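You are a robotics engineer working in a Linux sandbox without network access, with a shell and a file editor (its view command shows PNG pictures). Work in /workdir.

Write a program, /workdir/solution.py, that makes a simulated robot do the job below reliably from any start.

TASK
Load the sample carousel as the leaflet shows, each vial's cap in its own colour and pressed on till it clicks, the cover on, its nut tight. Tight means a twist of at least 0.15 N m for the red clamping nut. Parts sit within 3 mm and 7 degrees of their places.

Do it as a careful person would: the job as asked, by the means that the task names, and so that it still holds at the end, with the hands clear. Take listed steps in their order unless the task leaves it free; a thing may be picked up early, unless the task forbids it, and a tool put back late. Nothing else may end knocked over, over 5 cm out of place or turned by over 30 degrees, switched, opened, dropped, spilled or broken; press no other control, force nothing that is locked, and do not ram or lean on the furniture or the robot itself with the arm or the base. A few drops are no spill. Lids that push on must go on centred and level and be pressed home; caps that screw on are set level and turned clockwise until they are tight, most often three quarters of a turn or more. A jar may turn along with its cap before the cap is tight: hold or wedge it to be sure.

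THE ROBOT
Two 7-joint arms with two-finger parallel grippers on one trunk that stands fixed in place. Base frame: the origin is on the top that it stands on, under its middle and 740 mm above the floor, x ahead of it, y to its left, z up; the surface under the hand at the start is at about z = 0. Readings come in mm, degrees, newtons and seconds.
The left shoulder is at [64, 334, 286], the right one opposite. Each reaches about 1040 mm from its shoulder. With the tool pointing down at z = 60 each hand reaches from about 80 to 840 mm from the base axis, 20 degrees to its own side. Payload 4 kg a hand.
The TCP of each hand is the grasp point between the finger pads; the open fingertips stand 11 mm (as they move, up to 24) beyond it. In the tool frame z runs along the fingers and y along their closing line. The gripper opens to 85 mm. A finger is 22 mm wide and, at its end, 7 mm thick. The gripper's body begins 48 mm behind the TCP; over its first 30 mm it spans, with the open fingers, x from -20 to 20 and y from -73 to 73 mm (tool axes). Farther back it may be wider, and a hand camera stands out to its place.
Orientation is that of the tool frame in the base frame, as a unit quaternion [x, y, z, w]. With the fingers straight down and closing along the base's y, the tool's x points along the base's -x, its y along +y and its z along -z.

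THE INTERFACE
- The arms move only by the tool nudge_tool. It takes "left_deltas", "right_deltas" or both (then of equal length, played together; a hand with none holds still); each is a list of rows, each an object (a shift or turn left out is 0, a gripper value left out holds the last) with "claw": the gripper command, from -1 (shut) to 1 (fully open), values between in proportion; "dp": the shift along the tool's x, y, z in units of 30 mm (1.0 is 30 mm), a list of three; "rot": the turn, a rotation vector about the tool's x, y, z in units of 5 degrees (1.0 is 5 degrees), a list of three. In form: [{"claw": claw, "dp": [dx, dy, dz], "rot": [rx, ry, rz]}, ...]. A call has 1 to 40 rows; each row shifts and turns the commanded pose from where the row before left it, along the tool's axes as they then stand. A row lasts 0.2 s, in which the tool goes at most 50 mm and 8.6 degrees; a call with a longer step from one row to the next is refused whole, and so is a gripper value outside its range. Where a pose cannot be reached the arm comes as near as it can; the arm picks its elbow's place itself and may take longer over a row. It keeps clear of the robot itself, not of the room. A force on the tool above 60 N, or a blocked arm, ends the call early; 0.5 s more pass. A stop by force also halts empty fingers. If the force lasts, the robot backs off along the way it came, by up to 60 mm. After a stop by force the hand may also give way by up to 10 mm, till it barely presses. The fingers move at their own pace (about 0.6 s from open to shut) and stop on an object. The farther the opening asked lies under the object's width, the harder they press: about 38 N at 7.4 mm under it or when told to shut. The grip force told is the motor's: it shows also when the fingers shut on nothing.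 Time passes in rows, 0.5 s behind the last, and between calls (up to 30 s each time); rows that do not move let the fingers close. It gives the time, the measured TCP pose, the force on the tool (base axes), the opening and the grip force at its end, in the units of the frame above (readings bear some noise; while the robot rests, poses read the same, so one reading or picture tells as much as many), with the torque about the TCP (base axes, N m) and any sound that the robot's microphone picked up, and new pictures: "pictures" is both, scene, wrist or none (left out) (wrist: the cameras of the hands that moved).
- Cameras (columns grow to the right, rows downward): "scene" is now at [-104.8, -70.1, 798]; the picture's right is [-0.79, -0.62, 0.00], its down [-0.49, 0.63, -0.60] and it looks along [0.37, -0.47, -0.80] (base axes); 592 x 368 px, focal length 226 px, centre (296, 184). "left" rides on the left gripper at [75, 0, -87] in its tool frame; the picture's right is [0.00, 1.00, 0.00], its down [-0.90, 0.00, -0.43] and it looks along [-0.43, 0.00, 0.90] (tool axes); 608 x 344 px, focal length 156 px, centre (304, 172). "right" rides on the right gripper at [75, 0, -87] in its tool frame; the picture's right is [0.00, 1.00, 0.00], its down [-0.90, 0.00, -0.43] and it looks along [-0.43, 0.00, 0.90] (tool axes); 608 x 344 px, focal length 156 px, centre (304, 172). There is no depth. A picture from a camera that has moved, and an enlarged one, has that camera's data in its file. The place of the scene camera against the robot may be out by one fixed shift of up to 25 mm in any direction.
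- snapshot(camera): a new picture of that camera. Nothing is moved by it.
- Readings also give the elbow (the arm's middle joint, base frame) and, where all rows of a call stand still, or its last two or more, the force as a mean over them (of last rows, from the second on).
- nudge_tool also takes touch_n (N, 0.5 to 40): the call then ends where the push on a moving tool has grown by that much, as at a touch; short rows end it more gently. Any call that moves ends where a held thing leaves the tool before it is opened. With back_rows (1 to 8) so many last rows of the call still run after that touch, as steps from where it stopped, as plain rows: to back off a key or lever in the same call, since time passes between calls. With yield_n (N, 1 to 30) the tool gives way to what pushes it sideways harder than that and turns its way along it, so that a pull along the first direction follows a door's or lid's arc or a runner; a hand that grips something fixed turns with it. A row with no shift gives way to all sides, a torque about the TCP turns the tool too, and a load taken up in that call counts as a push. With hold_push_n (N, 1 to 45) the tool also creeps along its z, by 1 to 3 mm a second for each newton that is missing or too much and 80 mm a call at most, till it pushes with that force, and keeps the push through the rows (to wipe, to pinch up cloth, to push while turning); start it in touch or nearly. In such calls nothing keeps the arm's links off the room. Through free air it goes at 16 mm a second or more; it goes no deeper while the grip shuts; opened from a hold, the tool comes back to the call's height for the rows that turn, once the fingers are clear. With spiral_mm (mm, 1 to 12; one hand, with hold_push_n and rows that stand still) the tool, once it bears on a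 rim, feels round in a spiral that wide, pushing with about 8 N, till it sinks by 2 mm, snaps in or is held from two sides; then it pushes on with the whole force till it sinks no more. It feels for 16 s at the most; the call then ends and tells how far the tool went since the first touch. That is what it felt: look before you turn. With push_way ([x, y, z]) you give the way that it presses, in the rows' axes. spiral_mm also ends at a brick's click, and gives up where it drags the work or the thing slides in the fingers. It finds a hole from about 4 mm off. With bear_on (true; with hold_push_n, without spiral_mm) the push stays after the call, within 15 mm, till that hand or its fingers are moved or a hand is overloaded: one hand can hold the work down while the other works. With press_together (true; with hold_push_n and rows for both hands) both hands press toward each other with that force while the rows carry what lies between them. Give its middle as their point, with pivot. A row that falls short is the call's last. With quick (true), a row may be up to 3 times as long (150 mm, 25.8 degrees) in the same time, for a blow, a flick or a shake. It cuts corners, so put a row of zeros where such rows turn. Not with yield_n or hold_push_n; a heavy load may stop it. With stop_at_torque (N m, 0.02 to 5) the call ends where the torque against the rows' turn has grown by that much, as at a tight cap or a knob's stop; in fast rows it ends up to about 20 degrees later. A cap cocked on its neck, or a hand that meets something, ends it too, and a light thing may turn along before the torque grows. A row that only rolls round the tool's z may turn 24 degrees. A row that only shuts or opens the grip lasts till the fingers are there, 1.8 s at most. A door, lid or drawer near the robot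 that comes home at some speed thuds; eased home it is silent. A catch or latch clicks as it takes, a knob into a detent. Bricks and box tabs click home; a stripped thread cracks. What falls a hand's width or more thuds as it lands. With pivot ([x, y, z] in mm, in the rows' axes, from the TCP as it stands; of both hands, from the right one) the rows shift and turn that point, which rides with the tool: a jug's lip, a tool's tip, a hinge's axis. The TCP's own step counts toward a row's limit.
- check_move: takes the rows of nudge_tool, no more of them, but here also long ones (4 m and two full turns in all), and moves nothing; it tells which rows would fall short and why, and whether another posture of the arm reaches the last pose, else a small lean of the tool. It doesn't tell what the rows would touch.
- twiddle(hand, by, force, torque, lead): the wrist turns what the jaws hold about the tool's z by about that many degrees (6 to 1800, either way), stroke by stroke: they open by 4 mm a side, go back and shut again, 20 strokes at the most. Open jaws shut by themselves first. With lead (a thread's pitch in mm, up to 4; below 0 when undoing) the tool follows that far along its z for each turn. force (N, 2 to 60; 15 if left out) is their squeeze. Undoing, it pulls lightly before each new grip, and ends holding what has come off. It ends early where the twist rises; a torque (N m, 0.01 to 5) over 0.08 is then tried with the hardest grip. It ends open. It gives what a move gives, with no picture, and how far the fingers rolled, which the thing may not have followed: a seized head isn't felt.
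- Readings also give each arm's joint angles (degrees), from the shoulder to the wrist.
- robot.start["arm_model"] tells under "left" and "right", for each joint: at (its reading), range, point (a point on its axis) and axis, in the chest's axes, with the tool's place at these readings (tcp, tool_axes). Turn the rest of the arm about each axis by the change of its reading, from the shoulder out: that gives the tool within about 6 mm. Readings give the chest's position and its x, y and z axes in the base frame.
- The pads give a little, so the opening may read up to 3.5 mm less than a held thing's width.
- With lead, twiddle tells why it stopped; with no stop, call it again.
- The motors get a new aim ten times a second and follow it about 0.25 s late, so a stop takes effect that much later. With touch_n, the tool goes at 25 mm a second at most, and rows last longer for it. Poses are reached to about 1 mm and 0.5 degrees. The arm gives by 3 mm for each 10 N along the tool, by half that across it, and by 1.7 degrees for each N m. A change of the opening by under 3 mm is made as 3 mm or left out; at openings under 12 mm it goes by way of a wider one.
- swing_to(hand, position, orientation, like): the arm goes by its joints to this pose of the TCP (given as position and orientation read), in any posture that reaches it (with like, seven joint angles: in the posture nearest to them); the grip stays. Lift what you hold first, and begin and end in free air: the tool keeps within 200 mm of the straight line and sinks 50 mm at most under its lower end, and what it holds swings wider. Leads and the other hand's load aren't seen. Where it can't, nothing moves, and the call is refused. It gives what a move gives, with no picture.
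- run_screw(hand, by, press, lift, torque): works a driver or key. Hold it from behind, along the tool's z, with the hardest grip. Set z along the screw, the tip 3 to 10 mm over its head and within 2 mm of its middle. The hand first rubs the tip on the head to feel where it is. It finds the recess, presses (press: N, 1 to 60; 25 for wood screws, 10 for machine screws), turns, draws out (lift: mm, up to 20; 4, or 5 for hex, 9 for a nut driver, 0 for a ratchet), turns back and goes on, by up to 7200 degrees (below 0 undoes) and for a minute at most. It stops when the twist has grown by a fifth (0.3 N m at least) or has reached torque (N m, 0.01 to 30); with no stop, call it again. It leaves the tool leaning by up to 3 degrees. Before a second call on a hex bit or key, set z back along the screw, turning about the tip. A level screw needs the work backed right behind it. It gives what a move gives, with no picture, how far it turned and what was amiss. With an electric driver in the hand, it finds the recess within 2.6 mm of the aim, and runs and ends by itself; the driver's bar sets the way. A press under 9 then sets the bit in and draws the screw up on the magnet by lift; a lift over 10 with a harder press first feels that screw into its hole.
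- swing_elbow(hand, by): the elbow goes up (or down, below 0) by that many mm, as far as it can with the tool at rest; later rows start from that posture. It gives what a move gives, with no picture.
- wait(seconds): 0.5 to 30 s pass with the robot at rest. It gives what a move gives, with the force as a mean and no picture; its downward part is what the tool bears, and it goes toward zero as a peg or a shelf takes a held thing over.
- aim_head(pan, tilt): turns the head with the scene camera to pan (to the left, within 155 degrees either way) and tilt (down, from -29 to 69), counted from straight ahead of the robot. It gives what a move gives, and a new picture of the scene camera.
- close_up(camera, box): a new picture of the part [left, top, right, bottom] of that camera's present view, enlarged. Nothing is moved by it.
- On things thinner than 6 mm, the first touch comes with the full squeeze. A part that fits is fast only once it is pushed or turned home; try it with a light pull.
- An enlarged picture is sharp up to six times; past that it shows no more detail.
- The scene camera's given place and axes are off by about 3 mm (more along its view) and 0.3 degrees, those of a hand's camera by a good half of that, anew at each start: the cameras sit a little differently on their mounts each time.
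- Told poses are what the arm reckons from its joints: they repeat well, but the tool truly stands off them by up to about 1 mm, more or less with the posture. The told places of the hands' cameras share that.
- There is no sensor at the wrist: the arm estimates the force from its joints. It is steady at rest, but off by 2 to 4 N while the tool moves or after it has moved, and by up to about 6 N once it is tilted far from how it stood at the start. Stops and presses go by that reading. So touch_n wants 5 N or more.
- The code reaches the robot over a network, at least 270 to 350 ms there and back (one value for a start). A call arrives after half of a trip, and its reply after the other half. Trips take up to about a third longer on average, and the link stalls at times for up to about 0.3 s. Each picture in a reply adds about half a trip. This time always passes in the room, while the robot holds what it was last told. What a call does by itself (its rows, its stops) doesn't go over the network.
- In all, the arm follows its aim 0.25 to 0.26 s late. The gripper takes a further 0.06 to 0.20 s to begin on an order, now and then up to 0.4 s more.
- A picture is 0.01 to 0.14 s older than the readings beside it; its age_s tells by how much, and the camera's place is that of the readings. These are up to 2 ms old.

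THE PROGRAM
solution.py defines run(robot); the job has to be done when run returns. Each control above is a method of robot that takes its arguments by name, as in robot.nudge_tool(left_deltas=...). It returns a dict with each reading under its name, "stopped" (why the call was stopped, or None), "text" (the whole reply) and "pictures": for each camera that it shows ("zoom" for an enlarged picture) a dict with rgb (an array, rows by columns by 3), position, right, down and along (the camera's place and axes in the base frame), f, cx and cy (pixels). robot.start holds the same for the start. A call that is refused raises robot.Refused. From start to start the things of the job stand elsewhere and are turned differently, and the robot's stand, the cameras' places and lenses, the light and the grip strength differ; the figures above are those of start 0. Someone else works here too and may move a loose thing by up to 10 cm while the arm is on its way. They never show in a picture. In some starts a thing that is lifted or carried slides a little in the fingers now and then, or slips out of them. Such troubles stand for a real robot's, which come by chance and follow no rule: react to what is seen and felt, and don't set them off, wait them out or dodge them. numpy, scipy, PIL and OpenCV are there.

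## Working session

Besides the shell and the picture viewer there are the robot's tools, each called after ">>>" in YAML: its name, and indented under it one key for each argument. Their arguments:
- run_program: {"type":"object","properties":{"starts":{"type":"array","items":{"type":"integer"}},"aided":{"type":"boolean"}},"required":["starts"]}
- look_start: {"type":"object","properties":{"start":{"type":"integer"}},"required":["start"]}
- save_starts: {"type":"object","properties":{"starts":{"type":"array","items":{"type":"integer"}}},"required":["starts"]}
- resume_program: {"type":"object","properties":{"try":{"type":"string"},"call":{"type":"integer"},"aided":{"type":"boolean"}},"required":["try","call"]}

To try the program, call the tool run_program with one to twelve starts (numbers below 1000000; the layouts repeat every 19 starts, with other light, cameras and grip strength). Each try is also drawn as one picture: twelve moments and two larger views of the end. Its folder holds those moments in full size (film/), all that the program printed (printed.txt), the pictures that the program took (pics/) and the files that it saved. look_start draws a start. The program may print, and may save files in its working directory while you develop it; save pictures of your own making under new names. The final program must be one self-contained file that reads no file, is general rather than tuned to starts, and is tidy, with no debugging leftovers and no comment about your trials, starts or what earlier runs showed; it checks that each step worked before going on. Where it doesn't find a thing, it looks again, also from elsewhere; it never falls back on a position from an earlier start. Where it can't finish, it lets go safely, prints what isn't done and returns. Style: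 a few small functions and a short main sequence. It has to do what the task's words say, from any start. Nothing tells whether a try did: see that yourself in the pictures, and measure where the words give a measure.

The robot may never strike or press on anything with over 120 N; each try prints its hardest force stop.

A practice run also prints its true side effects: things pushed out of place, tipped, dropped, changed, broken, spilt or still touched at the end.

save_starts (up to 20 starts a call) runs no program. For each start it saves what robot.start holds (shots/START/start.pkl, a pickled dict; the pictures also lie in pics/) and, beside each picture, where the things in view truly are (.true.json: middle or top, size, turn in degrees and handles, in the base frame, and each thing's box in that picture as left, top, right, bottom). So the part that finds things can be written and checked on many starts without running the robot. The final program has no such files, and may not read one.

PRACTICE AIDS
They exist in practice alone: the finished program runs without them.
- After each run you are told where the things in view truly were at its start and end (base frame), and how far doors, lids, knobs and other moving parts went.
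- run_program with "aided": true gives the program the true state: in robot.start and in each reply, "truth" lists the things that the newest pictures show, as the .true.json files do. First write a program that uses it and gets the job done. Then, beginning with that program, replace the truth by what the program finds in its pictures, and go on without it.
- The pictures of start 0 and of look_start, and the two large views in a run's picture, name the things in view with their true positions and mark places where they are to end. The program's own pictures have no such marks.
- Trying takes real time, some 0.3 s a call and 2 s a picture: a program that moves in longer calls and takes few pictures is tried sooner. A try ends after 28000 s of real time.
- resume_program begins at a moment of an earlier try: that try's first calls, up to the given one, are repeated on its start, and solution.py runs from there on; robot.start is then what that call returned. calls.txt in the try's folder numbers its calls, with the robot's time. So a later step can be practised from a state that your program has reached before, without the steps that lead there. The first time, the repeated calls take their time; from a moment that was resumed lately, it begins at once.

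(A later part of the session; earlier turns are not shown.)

```bash
cd /workdir && cat src/f_handle.py
```

```text
# ---------------------------------------------------------------- gripping and setting down

# What it is worth to keep none, one or more of the room's margins.
WORTH = (-np.inf, 0.3, 1.4, 2.3, 2.8, 3.0)
CHANCE = np.random.default_rng(0)


def go_to_best(work, room, options):
    """Goes over the (cost, tool pose, hand points, ...) option that keeps most room for its cost, and returns it."""
    queue, failed = [(option[0] - WORTH[-1], i, False, option) for i, option in enumerate(options)], []
    heapify(queue)
    while queue and len(failed) < 15:
        _, i, rated, option = heappop(queue)
        cost, tool, cloud, *_ = option
        if not rated:
            if within_reach(tool) and within_reach(raised(tool, 70)) and (margin := room.margin(apply(tool, cloud))):
                heappush(queue, (cost + strain(tool) - WORTH[margin], i, True, option))
        elif not any(alike(tool, other, 50, 14) for other in failed):
            NOTE("choose", cost, room.margin(apply(tool, cloud)), split(tool), len(failed))  #dev
            if work.arm.can_reach(raised(tool, 70), tool) and work.travel(tool):
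                return option
            failed.append(tool)
    return None


def detours(kind, pitch):
    """How many times a thing that is held at this pitch has to be set down before it can go to its place."""
    limits = [(-39, 39), (-45, 51)] if kind.solid else [(-21, 15), (-52, 52)]
    return sum(not low < pitch < high for low, high in [*limits, (-135, 142)])


def grasps(part):
    """The ways to grip a part, as (cost, tool pose, hand points, opening)."""
    kind, axis = part.kind, part.pose[:3, 2]
    width, tip = 2 * kind.radius, fingertip(2 * kind.radius)
    clouds = {opening: hand(opening, width) for opening in (width + 10, width + 5.5)}
    middle = pose(part.pose[:3, 3], tipping(axis)) @ pose(UP * np.mean(kind.grip), (0, 0, bearing(axis)))
    line = UP * (np.arange(*kind.grip, 0.5) - np.mean(kind.grip))[:, None]
    for turn, pitch in product(range(0, 360, 15), range(-180, 180, 6)):
        frame = spin(turn) @ pose(turn=(0, pitch, 0)) @ DOWNWARD
        lean, skew = tilt(-(middle @ frame)[:3, 2]), abs((middle @ frame)[2, 1])
        if lean > 50 or skew > 0.5:
            continue
        label_hidden = kind.name == "vial" and 15 < pitch < 55
        effort = min(abs(pitch), 45) / 17 + 2 * (label_hidden + skew) + (lean / 45) ** 2
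        effort += (4 if kind.solid else 2) * detours(kind, pitch)
        for past, side in product((6, 4.5, 3, 1.5, 0, -1.5), (0, -5, 5, -7.5, 7.5)):
            grasp = frame @ pose((side, 0, past - tip))
            touching = apply(np.linalg.inv(grasp), line)
            length = 0.5 * ((abs(touching[:, 0]) < 10) & (touching[:, 2] < tip)).sum()
            on_disc = kind is COVER and apply(grasp, [(-11, 0, tip), (11, 0, tip)])[:, 2].min() < -7.5
            if length >= 4 and not on_disc:
                cost = effort + abs(side) / 20 + 4 * max(0, 1 - length / 13) ** 1.5
                for opening, cloud in clouds.items():
                    yield cost + (width + 10 - opening) / 5, middle @ grasp, cloud, opening


def pitch_of(held):
    """By how much the held thing's axis is turned from the fingers' own, about their closing line."""
    return np.degrees(np.arctan2(held.pose[0, 2], -held.pose[2, 2]))


def pitched(held, pitch):
    """The held thing set square between the fingers, at this pitch."""
    return replace(held, pose=pose(held.middle * (1, 0, 1), (0, 180 - pitch, 0)) @ pose(-UP * held.kind.height / 2))


def holding(held, place, yaw, slant=0):
    """The tool pose at this yaw that has the held thing resting on the place, at this slant from upright."""
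    tool = upright((0, 0, 0), yaw) @ pose(turn=(0, pitch_of(held) - np.copysign(slant, pitch_of(held)), 0))
    thing = held.moved(tool)
    return pose(place - np.array([*thing.middle[:2], thing.lowest])) @ tool


def letting_go(kind):
    """Points all over the hand as it lets go of a thing of this kind."""
    return hand(2 * kind.radius + 7, 2 * kind.radius)


def candidates(work, kind, colour):
    """The loose things of this kind and colour: first any on the carousel, then the upright and sure ones."""
    name = Thing(kind, colour, None).name

    def rank(thing):
        return distance(thing.pose, work.carousel.pose) > 85, tilt(thing.pose[:3, 2]) / 200 - thing.score

    return sorted((thing for thing in work.loose if thing.name == name), key=rank)


def go_to_part(work, kind, colour):
    """Goes over a thing of this kind and colour, and returns it with the tool pose and the opening to grip it."""
    for again in (False, True):
        if again:
            work.search(kind)
        for part in candidates(work, kind, colour):
            if option := go_to_best(work, work.room(without=part), grasps(part)):
                return part, option[1], option[3]
    why = "cannot be gripped where it lies" if candidates(work, kind, colour) else "was not found"
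    raise Trouble(f"the {Thing(kind, colour, None).name} {why}")


def pick(work, kind, colour):
    """Takes up a thing of this kind and colour, after a last look that it is still there."""
    arm = work.arm
    part, tool, opening = go_to_part(work, kind, colour)
    arm.grip(opening)
    work.loose.remove(part)
    work.doubt = part
    view = work.clear_view(np.vstack([ring(part.middle + z * UP, part.kind.radius + 22) for z in (-15, 15)]))
    seen = fit(part, [view], SHIFTED, 4)
    NOTE("hover", part.name, part.middle, tilt(part.pose[:3, 2]), seen.score, seen.middle - part.middle)  #dev
    SHOW(view, seen, part, "hover")  #dev
    if seen.score < 0.3 or distance(seen.pose, part.pose) > 4:
        raise Trouble(f"the {part.name} is not where it was")
    tool = pose(seen.middle - part.middle) @ tool
    arm.move(pose(16 * (UP - tool[2, 1] * tool[:3, 1])) @ tool, tool, touch_n=8)
    if distance(arm.pose, tool) > 2.5:
        raise Trouble(f"the fingers met something on their way to the {part.name}")
    arm.grip(0)
    NOTE("gripped", arm.opening, arm.reply["right_finger_force"], arm.pose[:3, 3] - tool[:3, 3])  #dev
    if abs(arm.opening - 2 * kind.radius + 0.5) > 2.5:
        raise Trouble(f"the {part.name} is not rightly between the fingers")
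    held = replace(seen, kind=kind).moved(np.linalg.inv(arm.pose))
    work.held, work.doubt = pitched(held, pitch_of(held)), None
    arm.move(raised(arm.aim, 25), step=10)
    look_in_hand(work)


def look_in_hand(work):
    """Measures how the thing sits between the fingers."""
    arm, held = work.arm, work.held
    if work.lost_hold():
        raise Trouble(f"the {held.name} has slipped out of the fingers")
    view = work.view(apply(arm.pose, held.points[::7] + (held.points[::7] - held.middle) / 2))
    view.told = np.linalg.inv(arm.pose) @ view.told
    seen = fit(held, [view], GRIPPED, 3)
    if seen.score < 0.5:
        slides = [pose(held.middle + (0, 0, z), (0, turn, 0)) @ pose(-held.middle)
                  for z, turn in product((-16, -8, 0, 8), (-25, 0, 25))]
        seen = best_of(map(held.moved, slides), [view], (8, 0.1, 4, 0.1, 20, 0.1), 6, seen.score + 0.2) or seen
    NOTE("in hand", held.name, seen.score, seen.middle, seen.middle - held.middle, pitch_of(seen))  #dev
    SHOW(view, seen, held, "hand")  #dev
    if seen.score < 0.3:
        raise Trouble(f"the {held.name} is not seen in the hand")
    if held.kind is CAP:  # Glare may wash out the colour of its top, so the last fit goes by edges alone.
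        seen = replace(fit(replace(seen, colour=None), [view], GRIPPED, 2), colour=held.colour)
    if abs(pitch_of(held)) < 100:  # Seen from its open end, a part's outline says little about its pitch.
        work.held = seen


def release(work):
    """Opens the fingers, takes them up, and returns the thing as it was left."""
    arm, thing = work.arm, work.held.moved(work.arm.pose)
    arm.grip(2 * thing.kind.radius + 7)
    work.held = None
    arm.rise(32)
    return thing


def resting_places(work, room, slant, gap):
    """The ways to put the held thing on the bench at this slant, best where it can then be gripped with a lean.

    The costs vary by chance, so that another try takes another spot.
    """
    held, cloud = work.held, letting_go(work.held.kind)
    free = 4 * ndimage.distance_transform_edt(room.maps[::4, ::4, 0] == 0) - held.points[:, 1].max()
    spots = [(spot, np.linalg.norm(spot - work.arm.pose[:3, 3]) / 400 + 12 / space + CHANCE.uniform(0, 0.4))
             for spot, space in zip(AREA[::6, ::6].reshape(-1, 3), free[::6, ::6].flat)
             if space > 20 and 260 < np.linalg.norm((spot - SHOULDER)[:2]) < 660 and bearing(spot - SHOULDER) < 10
             and work.possible(spot)]
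    for yaw in range(0, 360, 20):
        tool = holding(held, gap * UP, yaw, slant)
        after = holding(pitched(held, 45 - slant), 10 * UP, yaw + 180 * (pitch_of(held) > 0), slant)
        both = np.vstack([cloud, apply(np.linalg.inv(tool) @ after, cloud)])
        for spot, cost in spots:
            yield cost + 6, pose(spot) @ tool, cloud
            if slant and within_reach(pose(spot) @ after):
                yield cost + strain(pose(spot) @ after), pose(spot) @ tool, both


def set_down(work):
    """Puts the held thing on a free spot: upright if the hand can lean that far, else a quarter turn nearer to it."""
    arm, held, room = work.arm, work.held, work.room()
    gaps = {slant: max(0, 2.5 - apply(holding(held, 0 * UP, 0, slant), letting_go(held.kind))[:, 2].min())
            for slant in (0, 90, 180)}
    slant = min(gaps, key=lambda slant: gaps[slant] + slant / 7)
    option = go_to_best(work, room, resting_places(work, room, slant, gaps[slant]))
    if not option:
        raise Trouble(f"there is no free spot for the {held.name}")
    arm.move(raised(option[1], -45), touch_n=6)
    NOTE("set down", slant, gaps[slant], bool(arm.reply["stopped"]), arm.pose[:3, 3] - option[1][:3, 3])  #dev
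    if not arm.reply["stopped"] or arm.pose[2, 3] > option[1][2, 3] + 15:
        raise Trouble(f"the {held.name} has not come down on the bench")
    thing = release(work)
    work.loose.append(settled(replace(thing, pose=raised(thing.pose, -thing.lowest))))


def go_to_seat(work, seat):
    """Takes the held thing over its seat, a point in the carousel's frame, and returns the hand's yaw if it can."""
    if detours(work.held.kind, pitch_of(work.held)):
        return None
    place, middle, cloud = apply(work.carousel.pose, seat), work.carousel.pose[:3, 3], letting_go(work.held.kind)
    tools = {yaw: holding(work.held, place, yaw) for yaw in range(0, 360, 6)}
    options = [(np.linalg.norm((apply(tool, CAMERA[:3, 3]) - middle)[:2]) / 100, tool, cloud, yaw)
               for yaw, tool in tools.items()]
    option = go_to_best(work, work.room(), options)
    return option and option[3]


def fetch(work, kind, colour, seat):
    """Brings a thing over its seat and returns the hand's yaw; sets it down and grips anew as often as that takes."""
    for _ in range(6):
        if not work.held:
            pick(work, kind, colour)
        yaw = go_to_seat(work, seat)
        if yaw is None:
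            set_down(work)
        elif work.track_carousel():
            return yaw
        else:
            work.search(CAROUSEL)
    raise Trouble(f"the {Thing(kind, colour, None).name} could not be brought to its place")


def let_go(work):
    """After a step that failed: gets the hand clear and empty."""
    arm = work.arm
    arm.aim = arm.pose
    if work.held and work.lost_hold():
        work.doubt, work.held = work.held.moved(arm.pose), None
    if work.held:
        set_down(work)
    else:
        arm.grip(max(arm.opening + 6, 30) if arm.reply["right_finger_force"] > 5 else arm.opening)
        arm.rise(30)
```

```bash
cd /workdir && cat src/a_base.py src/e_look.py
```

```text
"""Loads the sample carousel with the right arm: vials, caps, cover and nut, in the leaflet's order.

Lengths are in mm. A pose is a 4 x 4 matrix; a part's pose has its origin in the middle of the
part's underside and its z along the part's axis.
"""
from collections import Counter
from contextlib import suppress
from copy import copy
from dataclasses import dataclass, field, replace
from heapq import heapify, heappop, heappush
from itertools import combinations, product

import cv2
import numpy as np
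from scipy import ndimage
from scipy.optimize import least_squares
from scipy.spatial.transform import Rotation

# The leaflet: colours of holes 1 to 7, counter-clockwise from the red pointer.
COLOURS = ["white", "blue", "blue", "orange", "green", "orange", "orange"]
# The nut counts as tight at this twist (N m) in one stroke, or at that in two running; 0.15 is asked.
TIGHT_ONCE, TIGHT_TWICE = 0.25, 0.18

SHOULDER = np.array([58.0, -335.0, 286.0])
UP = np.array([0.0, 0.0, 1.0])
DOWNWARD = np.diag([-1.0, 1.0, -1.0, 1.0])
CAMERA = np.array([[0, -0.9026, -0.4305, 75], [1, 0, 0, 0], [0, -0.4305, 0.9026, -87.4], [0, 0, 0, 1]])


class Trouble(Exception):
    """A step that did not work."""


# ---------------------------------------------------------------- poses

def pose(shift=(0, 0, 0), turn=(0, 0, 0)):
    """The pose with this shift and this rotation vector (degrees)."""
    matrix = np.eye(4)
    matrix[:3, :3] = Rotation.from_rotvec(turn, degrees=True).as_matrix()
    matrix[:3, 3] = shift
    return matrix


def spin(angle):
    return pose(turn=(0, 0, angle))


def raised(start, height):
    return pose((0, 0, height)) @ start


def apply(matrix, points):
    return np.asarray(points) @ matrix[:3, :3].T + matrix[:3, 3]


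def toward(angle):
    """Level unit vectors at these bearings (degrees)."""
    angle = np.radians(angle)
    return np.stack([np.cos(angle), np.sin(angle), 0 * angle], -1)


def ring(centre, radius, count=24):
    return np.asarray(centre) + radius * toward(np.arange(count) * 360 / count)


def bearing(vector):
    return np.degrees(np.arctan2(vector[1], vector[0]))


def tilt(axis):
    """The angle between a unit vector and straight up."""
    return np.degrees(np.arccos(np.clip(axis[2], -1, 1)))


def tipping(axis):
    """The rotation vector that tips straight up onto this axis."""
    return toward(bearing(axis) + 90) * tilt(axis)


def distance(first, second):
    return np.linalg.norm(first[:3, 3] - second[:3, 3])


def alike(first, second, length, angle):
    """Whether two poses differ by less than this length and this angle."""
    turn = Rotation.from_matrix(first[:3, :3].T @ second[:3, :3]).magnitude()
    return distance(first, second) < length and np.degrees(turn) < angle


def upright(place, yaw):
    return pose(place) @ spin(yaw) @ DOWNWARD


def wrist(tool):
    return apply(tool, (0, 0, -310)) - SHOULDER


def split(tool):
    """A tool pose as radius and bearing from the shoulder, height, tipping, and yaw within the last joint's range."""
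    out = tool[:3, 3] - SHOULDER
    lean = tipping(-tool[:3, 2])
    yaw = bearing((pose(turn=-lean) @ tool @ DOWNWARD)[:3, 0])
    outward = bearing(wrist(tool))
    return np.array([np.hypot(*out[:2]), bearing(out), out[2], *lean, outward + (yaw - outward) % 360])


def join(numbers):
    radius, angle, height, *lean, yaw = numbers
    return pose(SHOULDER + radius * toward(angle) + height * UP, lean) @ spin(yaw) @ DOWNWARD


def between(start, end, step, turn):
    """The poses after the start on the way to the end, at most a step and a turn apart."""
    first, way = split(start), split(end) - split(start)
    length = max(distance(start, end), np.radians(abs(way[1])) * (first[0] + max(way[0], 0)))
    count = int(max(length / step, (np.linalg.norm(way[3:6]) + abs(way[6])) / turn)) + 1
    return [join(first + way * i / count) for i in range(1, count + 1)]


def twist(tool):
    """About how far the last joint stands from its middle."""
    return abs(split(tool)[6] - bearing(wrist(tool)) - 180)


def joints(tool):
    """The bends of shoulder and elbow, the forearm's roll and the wrist's bend, with the elbow right on top."""
    out, length = wrist(tool), np.linalg.norm(wrist(tool))
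    cosines = [(near ** 2 + length ** 2 - far ** 2) / (2 * near * length) for near, far in ((420, 314), (314, 420))]
    upper, lower = np.degrees(np.arccos(np.clip(cosines, -1, 1)))
    forearm = spin(bearing(out)) @ pose(turn=(0, tilt(out / length) + lower, 0))
    fingers = forearm[:3, :3].T @ tool[:3, 2]
    return np.array([tilt(out / length) - upper, upper + lower, bearing(fingers), tilt(fingers)])


def within_reach(tool):
    """Whether the arm gets there with its elbow ahead of the shoulder and no joint near its stop."""
    return 252 < np.linalg.norm(wrist(tool)) < 728 and joints(tool)[0] > 3.4 and twist(tool) < 155


def strain(tool):
    """How awkward a pose is: little for a twisted wrist, much for a lean that takes joints out of their easy range."""
    excess = abs(np.append(joints(tool), twist(tool)) - (60, 65, 0, 62, 0)) - (50, 65, 45, 42, 125)
    return twist(tool) / 500 + tilt(-tool[:3, 2]) / 45 * excess.clip(0).sum() / 15


# ---------------------------------------------------------------- the arm

class Arm:
    """The right arm. It keeps track of the commanded pose, to which the robot adds the rows."""

    def __init__(self, robot):
        self.robot = robot
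        self.reply = robot.start
        self.aim = self.pose
        self.heard = ""

    @property
    def pose(self):
        turn = Rotation.from_quat(self.reply["right_orientation"]).as_rotvec(degrees=True)
        return pose(self.reply["right_position"], turn)

    @property
    def opening(self):
        return self.reply["right_gripper_width"]

    def rows(self, goals, step, turn):
        rows, last = [], self.aim
        for goal in goals:
            for here in between(last, goal, step, turn):
                change, last = np.linalg.inv(last) @ here, here
                rotation = Rotation.from_matrix(change[:3, :3]).as_rotvec(degrees=True)
                rows.append({"dp": (change[:3, 3] / 30).tolist(), "rot": (rotation / 5).tolist()})
        return rows

    def play(self, rows, **options):
        for i in range(0, len(rows), 40):
            self.reply = self.robot.nudge_tool(right_deltas=rows[i:i + 40], **options)
            self.heard += str(self.reply.get("heard") or "")
            if self.reply["stopped"]:
                break

    def move(self, *goals, step=35, **options):
        """Goes through these poses and tells whether it arrived."""
        self.play(self.rows(goals, step, 8), **options)
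        miss = split(self.pose) - split(goals[-1])
        arrived = not self.reply["stopped"] and alike(self.pose, goals[-1], 2.2, 1.5)
        self.aim = join(split(goals[-1]) + 0.25 * miss) if arrived else self.pose
        return arrived

    def approach(self, goal, *heights):
        """Comes down over the goal by these heights, and makes up at each for what the last move missed."""
        for height in heights:
            self.aim = self.pose
            self.move(raised(goal, height), step=20)

    def rise(self, height, step=12, **options):
        """Goes straight up, or down, by this much."""
        self.move(raised(self.aim, height), step=step, **options)
        self.aim = self.pose

    def can_reach(self, *goals):
        reply = self.robot.check_move(right_deltas=[row for row in self.rows(goals, 150, 25) if row])
        return "right hand would fall short" not in reply

    def grip(self, width):
        self.play([{"claw": float(np.clip(width / 42.5 - 1, -1, 1))}])

    def picture(self, points=None):
        """A picture of the hand camera, enlarged to just hold these points."""
        if points is None:
            return self.robot.snapshot(camera="right")["pictures"]["right"]
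        seen = apply(np.linalg.inv(self.pose @ CAMERA), points)
        pixels = np.clip(155.8 * seen[:, :2] / np.maximum(seen[:, 2:], 1) + (304, 172), 0, (608, 344))
        size = np.array([608, 344]) * max(*np.ptp(pixels, axis=0) / (608, 344), 1 / 6)
        corner = np.clip((pixels.min(0) + pixels.max(0) - size) / 2, 0, (608, 344) - size)
        box = np.round([*corner, *(corner + size)]).astype(int).tolist()
        return self.robot.close_up(camera="right", box=box)["pictures"]["zoom"]


# ---------------------------------------------------------------- looking and travelling

# Where the whole bench is looked at from: radius and bearing from the shoulder, and the hand's turn.
ROUND = [(500, -65, 100), (350, -70, 130), (350, -35, 180), (350, 5, 200), (550, 3, 255), (630, -12, 270),
         (630, -32, 270), (630, -32, 90), (630, -52, 90)]


class Workplace:
    """The arm, and what is known of the things on the bench."""

    def __init__(self, robot):
        self.arm, self.camera = Arm(robot), Camera()
        self.ground = np.zeros((4 * len(AREA),) * 2, np.float32)
        self.carousel = self.tray = self.held = self.doubt = None
        self.loose, self.loaded = [], []

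    def load(self):
        """What is in the carousel so far."""
        return [thing.moved(self.carousel.pose) for thing in self.loaded]

    def room(self, without=None):
        things = [self.carousel, self.tray, *self.loose, *self.load()]
        return Room(self.ground, [thing for thing in things if thing and thing is not without])

    def lost_hold(self):
        return self.arm.opening < 2 * self.held.kind.radius - 4

    def possible(self, point):
        """Whether a loose part may lie at this point."""
        near = min(np.linalg.norm(point - thing.pose[:3, 3]) for thing in (self.tray, self.carousel)) < 430
        taken = any(np.linalg.norm((thing.middle - point)[:2]) < 14 and point[2] < thing.middle[2] + 15
                    for thing in self.load())
        ahead = point[0] > SHOULDER[0]
        return near and ahead and not taken and self.ground[Room.cells(point[None])][0] < 10

    def sockets(self):
        """The poses of vials in the holes of the rack and in the carousel's free ones, and of caps on bare vials."""
        places = list(apply(self.tray.pose, TRAY.holes + TRAY.floor * UP))
        for hole in apply(self.carousel.pose, CAROUSEL.holes):
            count = sum(np.linalg.norm((thing.middle - hole)[:2]) < 5 for thing in self.load())
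            places += [hole + z * UP for z in (CAROUSEL.floor, CAROUSEL.capped + 3)[count:count + 1]]
        return [pose(place) for place in places]

    def view(self, points=None):
        view = View(self.arm.picture(points), self.camera)
        KEEP(self, view)  #dev
        return view

    def clear_view(self, points, *hiding):
        """A view of the points with the fingers, what they hold and these things blanked."""
        fingers = np.array([point for point in hand(self.arm.opening) if point[2] > -46])
        bodies = [apply(self.arm.pose, fingers[side * fingers[:, 1] > 0]) for side in (1, -1)]
        if self.held:
            bodies.append(apply(self.arm.pose @ self.held.pose, Kind.surface(self.held.kind)))
        return self.view(points).without(*bodies, *(apply(thing.pose, Kind.surface(thing.kind)) for thing in hiding))

    def travel(self, goal):
        """Takes the hand as low over the goal as is safe even if things have been moved; tells if it got there."""
        def safe_height(tool):
            points = apply(tool, cloud)
            near = self.carousel and np.linalg.norm(points[:, :2] - self.carousel.pose[:2, 3], axis=1) < 110
            below = (np.where(near, CAROUSEL.tip + 8, 62) - points[:, 2]).max()
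            return tool[2, 3] + max(0, below, room.depth(points)[-1] + 10)

        cloud, room = hand(self.arm.opening), self.room()
        if self.held:
            cloud = np.vstack([cloud, self.held.points[::5]])
        path = [self.arm.aim, *between(self.arm.aim, goal, 25, 8)]
        heights = [safe_height(tool) for tool in path]
        path = [raised(tool, z - tool[2, 3]) for tool, z in zip(path, ndimage.maximum_filter1d(heights, 5))]
        lift = [path[:1]] if distance(path[0], self.arm.aim) > 8 else []
        end = raised(goal, heights[-1] - goal[2, 3])
        for leg in *lift, [*path[1:], end]:
            self.arm.move(*leg)
            if self.arm.reply["stopped"]:
                raise Trouble(f"the arm was stopped on its way: {self.arm.reply['stopped']}")
        return alike(self.arm.pose, end, 6, 3)

    def lookouts(self, point):
        """Three poses from which the camera sees the point from different sides, clear of the fingers."""
        room, cloud, options = self.room(), hand(85), []
        for side in range(0, 360, 20):
            for away in (140, 190, 240, 300):
                eye = np.array([*point[:2], 255]) + away * toward(side)
                tools = [upright(eye, side + turn) @ pose(-CAMERA[:3, 3]) for turn in (100, -100)]
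                tools = [tool for tool in tools if within_reach(tool) and room.depth(apply(tool, cloud))[-1] < -15]
                if tools:
                    options.append((toward(side), away, min(tools, key=twist)))
                    break

        def merit(trio):
            spread = min(np.linalg.norm(first[0] - second[0]) for first, second in combinations(trio, 2))
            return spread - sum(away / 600 + twist(tool) / 2000 for _, away, tool in trio)

        tools = sorted((tool for *_, tool in max(combinations(options, 3), key=merit, default=())),
                       key=lambda tool: split(tool)[6])
        return tools[::-1] if tools and split(self.arm.aim)[6] > split(tools[1])[6] else tools

    def look_at(self, point, span):
        """Views of what is round the point, from three sides."""
        views = []
        for tool in self.lookouts(point):
            self.travel(tool)
            views.append(self.view(np.vstack([ring([*point[:2], z], span) for z in (0, 45)])))
        if not views:
            raise Trouble("a thing lies out of sight")
        return views

    def look_round(self):
        """Views of the whole bench from high up."""
        views = []
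        self.travel(raised(self.arm.aim, min(330 - self.arm.aim[2, 3], 80)))
        for radius, angle, turn in ROUND:
            self.travel(upright(SHOULDER + radius * toward(angle) + 44 * UP, angle + turn))
            views.append(self.view())
        return views

    def calibrate(self):
        """Looks at the carousel with the hand turned four ways, which tells how the camera sits."""
        middle, views = self.carousel.pose[:3, 3], []
        for turn in (45, 135, 225, 315):
            self.travel(upright(middle + 170 * UP, bearing(middle - SHOULDER) + turn) @ pose((-40, 0, 0)))
            views.append(self.view(np.vstack([ring(middle + 24 * UP, 92), middle + 104 * UP])))
        for reach in (6, 2):
            self.carousel = fit(self.carousel, views, LEVEL, reach, calibrate=True)
        return self.carousel.score > 0.7

    def explore(self):
        """Finds the carousel, the tray and the cover, and maps what else is on the bench."""
        self.carousel, self.camera.offset = None, pose()
        views = self.look_round()
        self.camera.bench = bench_shade(views)
        large, small = footprints(views)
        self.carousel, self.tray = find_carousel(views, boxes(large)), find_tray(views, boxes(large))
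        first = self.carousel
        if not (self.carousel and self.tray and self.calibrate()):
            raise Trouble("the carousel and the tray were not both found")
        self.tray, cover = fit(self.tray, views, LEVEL, 4), find_cover(views)
        if not cover:
            raise Trouble("the cover was not found")
        self.ground = surroundings(large, [(first, 85), (self.tray, 135), (cover, 175)], self.tray.pose[:3, 1])
        self.loose = [cover]
        self.survey(small)

    def missing(self):
        """The names of the vials and caps that are neither loaded nor found."""
        names = Counter(f"{colour} {kind.name}" for colour in COLOURS for kind in (VIAL, CAP))
        return names - Counter(thing.name for thing in (*self.loaded, *self.loose))

    def examine(self, spot):
        """Looks round a spot for vials and caps, and keeps the surest of each name that are still needed."""
        found = find_parts(self.look_at(spot, 85), spot, self.sockets(), self.possible)
        parts = distinct([*found, *(thing for thing in self.loose if thing.colour in COLOURS)])
        self.loose = [thing for thing in self.loose if thing.colour not in COLOURS]
        for part in parts:
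            if part.name in self.missing():
                self.loose.append(part)
        NOTE("examine", spot, [(part.name, part.middle, tilt(part.pose[:3, 2]), part.score) for part in found])  #dev

    def survey(self, small):
        """Looks over the tray, at the small footprints and round the tray, till no vial or cap is missing."""
        middle = self.tray.pose[:3, 3]
        specks = sorted((place for place, size, _ in boxes(small) if size.max() < 90 and self.possible(place)),
                        key=lambda place: np.linalg.norm(place - middle))
        near = [place for place in specks if np.linalg.norm(place - middle) < 240]
        spots = [self.doubt.middle * (1, 1, 0)] if self.doubt else []
        spots += [*apply(self.tray.pose, [(-48, 48, 0), (48, 48, 0), (48, -48, 0), (-48, -48, 0)]), *near,
                 *ring(middle, 170, 8), *specks[len(near):][:8], self.carousel.pose[:3, 3]]
        done = []
        for spot in spots:
            unsure = self.missing() or any(thing.score < 0.56 for thing in self.loose if thing.colour in COLOURS)
            if unsure and all(np.linalg.norm(spot - other) > 62 for other in done):
                done.append(spot)
                if self.lookouts(spot):
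                    self.examine(spot)

    def search(self, kind):
        """Looks over the whole bench again for the carousel, and for things of this kind."""
        views = self.look_round()
        large, small = footprints(views)
        self.carousel = find_carousel(views, boxes(large)) or self.carousel
        self.tray = find_tray(views, boxes(large)) or self.tray
        NOTE("search", kind.name, self.carousel.pose[:2, 3], self.carousel.score, self.tray.pose[:2, 3], self.tray.score)  #dev
        if kind.name in ("vial", "cap"):
            self.loose = [thing for thing in self.loose if thing.colour not in COLOURS]
            self.survey(small)
        elif kind in (COVER, NUT):
            self.inspect(find_cover(views) if kind is COVER else find_nut(views, self.possible))
        self.doubt = None

    def inspect(self, rough):
        """Measures the cover or the nut from near by."""
        if rough:
            self.loose = [thing for thing in self.loose if thing.kind is not rough.kind]
            views = self.look_at(rough.middle, 90 if rough.kind is COVER else 50)
            thing = settled(right_way_round(fit(fit(rough, views, FREE, 9), views, FREE, 4), views))
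            if thing.kind is NUT and thing.score < 0.8:
                thing = identify(views, [NUT], "red", rough.middle)
            NOTE("inspect", thing.name, thing.pose[:3, 3], tilt(thing.pose[:3, 2]), thing.score)  #dev
            if thing.score > 0.5:
                self.loose.append(thing)

    def track_carousel(self):
        """Measures the carousel from where the hand is, and tells whether it is still about where it was."""
        middle = self.carousel.pose[:3, 3]
        view = self.clear_view(np.vstack([ring(middle + 24 * UP, 80), middle + 104 * UP]), *self.load())
        fits = [fit(self.carousel, [view], (30, 30, 0.01, 0.01, 0.01, 5), reach) for reach in (5, 2)]
        seen = max(fits, key=lambda thing: thing.score)
        NOTE("track", seen.score, seen.pose[:2, 3] - middle[:2], bearing(seen.pose[:, 0]) - bearing(self.carousel.pose[:, 0]))  #dev
        SHOW(view, seen, self.carousel, "track")  #dev
        covered = any(thing.kind is COVER for thing in self.loaded)
        there = seen.score > (0.35 if covered else 0.55)
        if there:
            self.carousel = seen
        return there
```

```bash
cd /workdir && cat src/b_see.py src/d_room.py
```

```text
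# ---------------------------------------------------------------- pictures

# Tints are (log red/green, log blue/green), counted from the bench's own tint.
TINTS = {"blue": (-0.3, 0.57), "green": (-0.48, -0.42), "orange": (0.62, -0.52), "red": (1.0, 0.05),
         "amber": (0.27, -0.33)}


@dataclass
class Camera:
    """What is learnt about the hand camera: its offset from the told pose, and how it shows the bench."""
    offset: np.ndarray = field(default_factory=pose)
    bench: np.ndarray = field(default_factory=lambda: np.zeros(3))


class View:
    """A picture, held as tint and log brightness, with the pose it was taken from."""

    def __init__(self, picture, camera):
        self.camera, self.f = camera, picture["f"]
        self.centre = np.array([picture["cx"], picture["cy"]]) - 0.5
        self.told = np.eye(4)
        self.told[:3] = np.transpose([picture[key] for key in ("right", "down", "along", "position")])
        logs = np.log(cv2.GaussianBlur(picture["rgb"].astype(np.float32), (0, 0), 0.6) + 4)
        self.shades = logs @ np.float32([[1, 0, 1 / 3], [-1, -1, 1 / 3], [0, 1, 1 / 3]])

    @property
    def pose(self):
        return self.told @ self.camera.offset

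    def pixels(self, points):
        seen = apply(np.linalg.inv(self.pose), points)
        return np.float32(self.f * seen[..., :2] / np.maximum(seen[..., 2:], 1e-3) + self.centre)

    def sample(self, points):
        """The shades seen at a two-dimensional array of points; not a number outside the picture."""
        shades = cv2.remap(self.shades, self.pixels(points), None, cv2.INTER_LINEAR, borderValue=(np.nan,) * 3)
        return shades - np.float32(self.camera.bench)

    def shows(self, point):
        return all(0 < self.pixels(point)) and all(self.pixels(point) < self.shades.shape[1::-1])

    def without(self, *bodies):
        """The view with all blanked that these bodies, each given by points, may hide."""
        view, mask = copy(self), np.zeros(self.shades.shape[:2], np.uint8)
        for points in bodies:
            cv2.fillConvexPoly(mask, cv2.convexHull(np.int32(self.pixels(points).clip(-9999, 9999))), 1)
        view.shades = np.where(mask[..., None], np.float32(np.nan), self.shades)
        return view


def likeness(shades, colour):
    """How much each shade looks like the colour, or like the bench, from 0 to 1."""
    a, b, light = np.moveaxis(shades, -1, 0)
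    if colour in TINTS:
        p, q = TINTS[colour]
        return np.clip((a * p + b * q - 1.3 * abs(a * q - b * p)) / (p * p + q * q) * 1.4, 0, 1)
    if colour == "white":
        label = np.minimum(20 * (a - b) + 1.2, 4 + 3 * light).clip(0, 0.6)
        return np.clip(np.minimum.reduce([np.maximum(label, 6 * light - 0.5), 16 * (a + b) - 0.7, 3.5 - 14 * a]), 0, 1)
    return np.exp(-(np.hypot(a, b) / 0.065) ** 3) * np.clip(4.2 + 3 * light, 0, 1)


# ---------------------------------------------------------------- shapes

@dataclass(frozen=True)
class Kind:
    """A round part: its radius and height, the coloured band, the band that is gripped, and a spot on its top."""
    name: str
    radius: float
    height: float
    band: tuple
    grip: tuple = ()
    spot: float = 0
    solid: bool = True

    def outline(self, eye):
        """Lines that run counter-clockwise round the coloured face, as seen from the eye."""
        low, high = self.band
        half = np.degrees(np.arccos(min(1, self.radius / np.hypot(*eye[:2]))))
        left, right = bearing(eye) - half, bearing(eye) + half
        lines = [arc(self.radius, low, left, right - 360 * (self.solid and eye[2] < low)),
                 arc(self.radius, high, right, left + 360 * (self.solid and eye[2] > high))]
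        steps = int((high - low) * np.hypot(*eye[:2]) / np.linalg.norm(eye) / 1.5) + 2
        lines += [np.linspace(lines[i][-1], lines[1 - i][0], steps) for i in (0, 1)]
        if self.spot and eye[2] > self.height:
            lines.append(arc(self.spot, self.height, 360, 0, 1.5))
        return lines

    def surface(self):
        """Points all over the part."""
        side = [(self.radius, z) for z in np.linspace(0, self.height, int(self.height / 2))]
        ends = product(np.arange(1, self.radius, 2), (0, self.height))
        return np.vstack([arc(radius, z, 0, 360) for radius, z in [*side, *ends]])


def arc(radius, z, start, end, step=2.0, centre=(0, 0, 0)):
    count = int(np.radians(abs(end - start)) * radius / step) + 2
    return radius * toward(np.linspace(start, end, count)) + UP * z + centre


def rectangle(left, front, right, back, z):
    corners = [(left, front, z), (right, front, z), (right, back, z), (left, back, z)]
    return [np.linspace(corners[i - 1], corners[i], 24)[1:-1] for i in range(4)]


class Cover(Kind):
    """The hub, and the clear disc round it."""

    def outline(self, eye):
        return super().outline(eye) + [line[::3] for line in DISC.outline(eye)]

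    def surface(self):
        return np.vstack([super().surface(), DISC.surface()])


class Carousel:
    """Its heights: the holes' floor, the top, the undersides of a cap, the cover and the nut, and the pin's tip."""
    name, radius = "carousel", 72
    floor, top, capped, covered, clamped, tip = 7.5, 24, 45, 52, 90.3, 99
    holes = 52 * toward(45 * np.arange(8))

    def outline(self, eye):
        rims = [arc(11.8, self.top, 0, 360, 4, hole) for hole in self.holes]
        return rims + [arc(self.radius, self.top, 0, 360, 6), arc(12.1, 63.5, 0, 360, 3), arc(3.2, self.tip, 0, 360)]

    def surface(self):
        steps = [(self.radius, self.top), (12, 64), (4, self.tip)]
        return np.vstack([ring(UP * z, r, 240) for radius, z in steps for r in np.arange(radius, 0, -1.5)])


class Tray:
    name, floor = "tray", 6
    rack, plate = (-88, 0, 88, 88, 20), (-90, -91, 90, 90, 6)
    holes = np.array([(x, y, 0) for x in (-66.6, -22.2, 22.2, 66.6) for y in (21.8, 66.2)])

    def outline(self, eye):
        rims = [arc(12, 20, 0, 360, 6, hole) for hole in self.holes]
        return rims + rectangle(*self.rack) + rectangle(*self.plate)

    def surface(self):
        studs = [arc(radius, 10, 0, 360, 1, -hole) for hole in self.holes for radius in (2, 4, 6, 8)]
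        return np.vstack(studs + [np.mgrid[left:right + 1, front:back + 1, z:z + 1].reshape(3, -1).T
                                  for left, front, right, back, z in (self.rack, self.plate)])


VIAL = Kind("vial", 11.1, 47, (5.6, 33.8), (24, 39), solid=False)
SUNK_VIAL = replace(VIAL, band=(15.4, 33.8))
CAP = Kind("cap", 12.5, 12, (0.3, 11.3), (0, 12), 4.5)
RIM = Kind("rim", 12.5, 0.1, (0, 0.1), spot=10.2)
DISC = Kind("disc", 76, 16, (0, 16))
COVER = Cover("cover", 16.6, 34, (16, 33.5), (17, 34), 4.5)
NUT = Kind("nut", 15.6, 16, (0.8, 15.3), (0, 16))
CAROUSEL, TRAY = Carousel(), Tray()


@dataclass(eq=False)
class Thing:
    kind: object
    colour: str
    pose: np.ndarray
    score: float = 0

    @property
    def name(self):
        return f"{self.colour} {self.kind.name}" if self.colour in COLOURS else self.kind.name

    @property
    def middle(self):
        return apply(self.pose, UP * self.kind.height / 2)

    @property
    def lowest(self):
        upright = self.pose[2, 2]
        return self.middle[2] - abs(upright) * self.kind.height / 2 - np.hypot(*self.pose[:2, 2]) * self.kind.radius

    @property
    def points(self):
        return apply(self.pose, self.kind.surface())

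    def moved(self, matrix):
        return replace(self, pose=matrix @ self.pose)


# ---------------------------------------------------------------- fitting shapes to pictures

FREE = (30, 30, 30, 40, 40, 40)
LEVEL = (30, 30, 0.01, 0.01, 0.01, 30)
SEATED = (1, 1, 0.2, 0.5, 0.5, 1)
SHIFTED = (5, 5, 0.01, 0.01, 0.01, 0.01)
GRIPPED = (3, 0.1, 1, 0.1, 6, 0.1)


def edges(thing, view, reach):
    """Outline points, the way across the outline at each, how far off an edge lies, its clearness and blur."""
    eye = view.pose[:3, 3]
    lines = [apply(thing.pose, line) for line in thing.kind.outline(apply(np.linalg.inv(thing.pose), eye))]
    points = np.vstack([(line[1:] + line[:-1]) / 2 for line in lines])
    across = np.cross(points - eye, np.vstack([np.diff(line, axis=0) for line in lines]))
    across /= np.linalg.norm(across, axis=1, keepdims=True) + 1e-9
    pixel = abs((thing.pose[:3, 3] - eye) @ view.pose[:3, 2]) / view.f
    step = max(reach / 14, 0.6 * pixel)
    offsets = step * np.arange(-int(reach / step) - 5, int(reach / step) + 6)
    shades = view.sample(points[:, None] + offsets[:, None] * across[:, None])
    seen = ~np.isnan(shades).any((1, 2))
    points, across, shades = points[seen], across[seen], shades[seen]
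    slope = ndimage.gaussian_filter1d(shades * (1, 1, 0.3), 1.2, axis=1, order=1)
    strength = np.linalg.norm(slope, axis=2)
    fitting = np.ones_like(strength)
    if thing.colour in TINTS:
        like = ndimage.uniform_filter1d(likeness(shades, thing.colour), 3, axis=1)
        fitting = np.roll(like, 3, 1) * (1.1 - np.roll(like, -3, 1))
    elif thing.colour == "white":
        fitting = np.roll(np.clip(1.8 - 6 * np.linalg.norm(shades[..., :2] - 0.07, axis=2), 0.1, 1), 3, 1)
    peaks = (strength >= np.roll(strength, 1, 1)) & (strength > np.roll(strength, -1, 1))
    merit = np.sqrt(strength) * fitting * peaks * np.exp(-0.7 * (offsets / reach) ** 2)
    if thing.name == "white vial":  # Its print has the stronger edges, but only the label's own end its warm tint.
        warmth = ndimage.uniform_filter1d(shades[..., 0] - shades[..., 1], 3, axis=1)
        merit *= np.clip(np.roll(warmth, 3, 1) - np.roll(warmth, -3, 1), 0.03, 0.08)
    each, best = np.arange(len(points)), merit[:, 4:-4].argmax(1) + 4
    before, at, after = (strength[each, best + i] for i in (-1, 0, 1))
    between = np.clip((after - before) / (2 * (2 * at - before - after) + 1e-9), -0.5, 0.5)
    clear = np.minimum(at / 0.012, 1) ** 2 * np.minimum(fitting[each, best] * 2.5, 1) * peaks[each, best]
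    return points, across, offsets[best] + step * between, clear, np.full(len(points), 0.12 + 0.5 * pixel)


def fit(thing, views, slack=FREE, reach=6, calibrate=False):
    """The thing moved so that its outline lies on the edges in the views; its score is the share that does.

    Slack is how far it may plausibly be off, in x, y, z (mm) and about them (degrees). Each view may
    also be off by a little shift of its own. With calibrate the camera's offset is fitted too.
    """
    views = [view for view in views if view.shows(thing.pose[:3, 3])]
    if not views:
        return replace(thing, score=0)
    drifts = np.repeat([distance(view.pose, thing.pose) / 400 for view in views], 3)
    stiffness = 1 / np.array([*slack, *((5, 5, 5, 0.2, 0.2, 0.2) if calibrate else (1e-6,) * 6), *drifts]) ** 2
    total = np.zeros(len(stiffness))
    for span in np.geomspace(reach, 1.5, 6):
        rows, found = [], []
        for i, view in enumerate(views):
            shifted = replace(thing, pose=pose(total[12 + 3 * i:][:3]) @ thing.pose)
            points, across, *rest = edges(shifted, view, span)
            own = np.radians(np.cross(points - thing.pose[:3, 3], across))
            eye = np.radians(np.cross(points - view.pose[:3, 3], across))
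            rows.append(np.hstack([across, own, -across @ view.pose[:3, :3], -eye @ view.pose[:3, :3],
                                   np.kron(np.eye(len(views))[i], across)]))
            found.append(rest)
        rows, (offsets, clear, blur) = np.vstack(rows), np.hstack(found)
        change = np.zeros(len(total))
        for width in (span, span / 3, span / 6, span / 6):
            weights = clear / (1 + ((offsets - rows @ change) / (blur + width)) ** 2) ** 2 / (blur + span / 8) ** 2
            change = np.linalg.solve(rows.T * weights @ rows + np.diag(stiffness),
                                     rows.T @ (weights * offsets) - stiffness * total)
        total += change
        origin = pose(thing.pose[:3, 3])
        thing = replace(thing, pose=origin @ pose(change[:3], change[3:6]) @ np.linalg.inv(origin) @ thing.pose)
        if calibrate:
            views[0].camera.offset = views[0].camera.offset @ pose(change[6:9], change[9:12])
    hits = clear * (abs(offsets - rows @ change) < 0.2 + 1.3 * blur)
    return replace(thing, score=hits.sum() / max(len(hits), 30))


# ---------------------------------------------------------------- free room

AREA = grid((480, -520), 520, 4)


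def disc(radius):
    return cv2.getStructuringElement(cv2.MORPH_ELLIPSE, (2 * radius + 1,) * 2)


def bench_shade(views):
    """The most common pale green of the views."""
    shades = np.vstack([view.sample(AREA).reshape(-1, 3) for view in views]) + views[0].camera.bench
    shade = np.array([-0.08, -0.08, 5.0])
    for spread in (0.12, 0.08, 0.05):
        shade = np.median(shades[np.linalg.norm((shades - shade) * (1, 1, 0.08), axis=1) < spread], 0)
    return shade


def footprints(views):
    """Masks of the area: where large things hide the bench, and where small ones do."""
    bare = np.nansum([likeness(view.sample(AREA + 5 * UP), "bench") for view in views], 0)
    taken = cv2.medianBlur(np.uint8(bare < 1.3), 3)
    large = cv2.morphologyEx(taken, cv2.MORPH_OPEN, disc(8))
    return large, cv2.morphologyEx(taken & (1 - cv2.dilate(large, disc(2))), cv2.MORPH_OPEN, disc(1))


def boxes(mask):
    """The middle, size and turn of each patch in a mask."""
    contours = cv2.findContours(mask, cv2.RETR_LIST, cv2.CHAIN_APPROX_NONE)[0]
    found = [cv2.minAreaRect(np.float32(AREA[line[:, 0, 1], line[:, 0, 0], :2])) for line in contours]
    return [(np.array([*middle, 0]), np.add(size, 4), turn) for middle, size, turn in found]


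def surroundings(large, known, back):
    """The heights of all else, taken to rise toward the back as steeply as a leaflet stand."""
    patches, foreign = ndimage.label(large)[0], large > 0
    for thing, reach in known:
        off = np.linalg.norm(AREA - thing.pose[:3, 3], axis=2)
        foreign &= (patches != patches.flat[off.argmin()]) | (off > reach)
    gaps = ndimage.label(~foreign)[0]
    bench = gaps == np.bincount(gaps[~foreign]).argmax()
    heights = np.float32(np.where(bench, 6 * large, 12))
    for step in range(100, 0, -1):
        heights[~bench & ndimage.shift(bench, step * back[:2], order=0)] = min(20 + 7 * step, 280)
    heights[np.linalg.norm(AREA - SHOULDER * (1, 1, 0), axis=2) < 60] = 280
    return heights.repeat(4, 0).repeat(4, 1)


class Room:
    """A height map in millimetre cells, grown sideways by several margins."""

    def __init__(self, ground, things):
        heights = ground.copy()
        for thing in things:
            points = thing.points
            np.maximum.at(heights, self.cells(points), points[:, 2])
        self.maps = np.stack([cv2.dilate(heights, disc(margin)) for margin in (1, 2, 3, 5, 8)], -1)

    @staticmethod
    def cells(points):
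        return tuple(np.clip(points[:, :2] - AREA[0, 0, :2] + 2, 0, 4 * len(AREA) - 1).astype(int).T)

    def depth(self, points):
        """For each margin, how far the points would have to rise to be clear."""
        return (self.maps[self.cells(points)] - points[:, 2:]).max(0)

    def margin(self, points):
        """How many of the margins the points keep."""
        return int((self.depth(points) < -1.5).sum())


def fingertip(opening):
    return np.interp(opening, (25, 50, 85), (24.5, 21.3, 11))


def hand(opening, gripped=85):
    """Points all over the hand, in the tool frame, with the fingertips as far out as they come on closing."""
    tip, gap = fingertip(min(opening, gripped)), opening / 2
    finger = [(-11, 11, gap, gap + 7, tip - 8, tip, 2), (-11, 11, gap, gap + 13, tip - 20, tip - 9, 3),
              (-13, 13, gap, gap + 22, -18, tip - 24, 4), (-16, 16, gap, gap + 33, -45, -18, 5)]
    body = [(-24, 24, 0, 76, -80, -43, 8), (55, 107, 0, 50, -123, -78, 12), (-60, 60, 0, 50, -150, -66, 14),
            (-55, 95, 0, 55, -330, -145, 25)]
    points = np.vstack([list(product(*(np.linspace(box[i], box[i + 1], int((box[i + 1] - box[i]) / box[6]) + 2)
                                       for i in (0, 2, 4)))) for box in finger + body])
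    return np.vstack([points, points * (1, -1, 1)])
```

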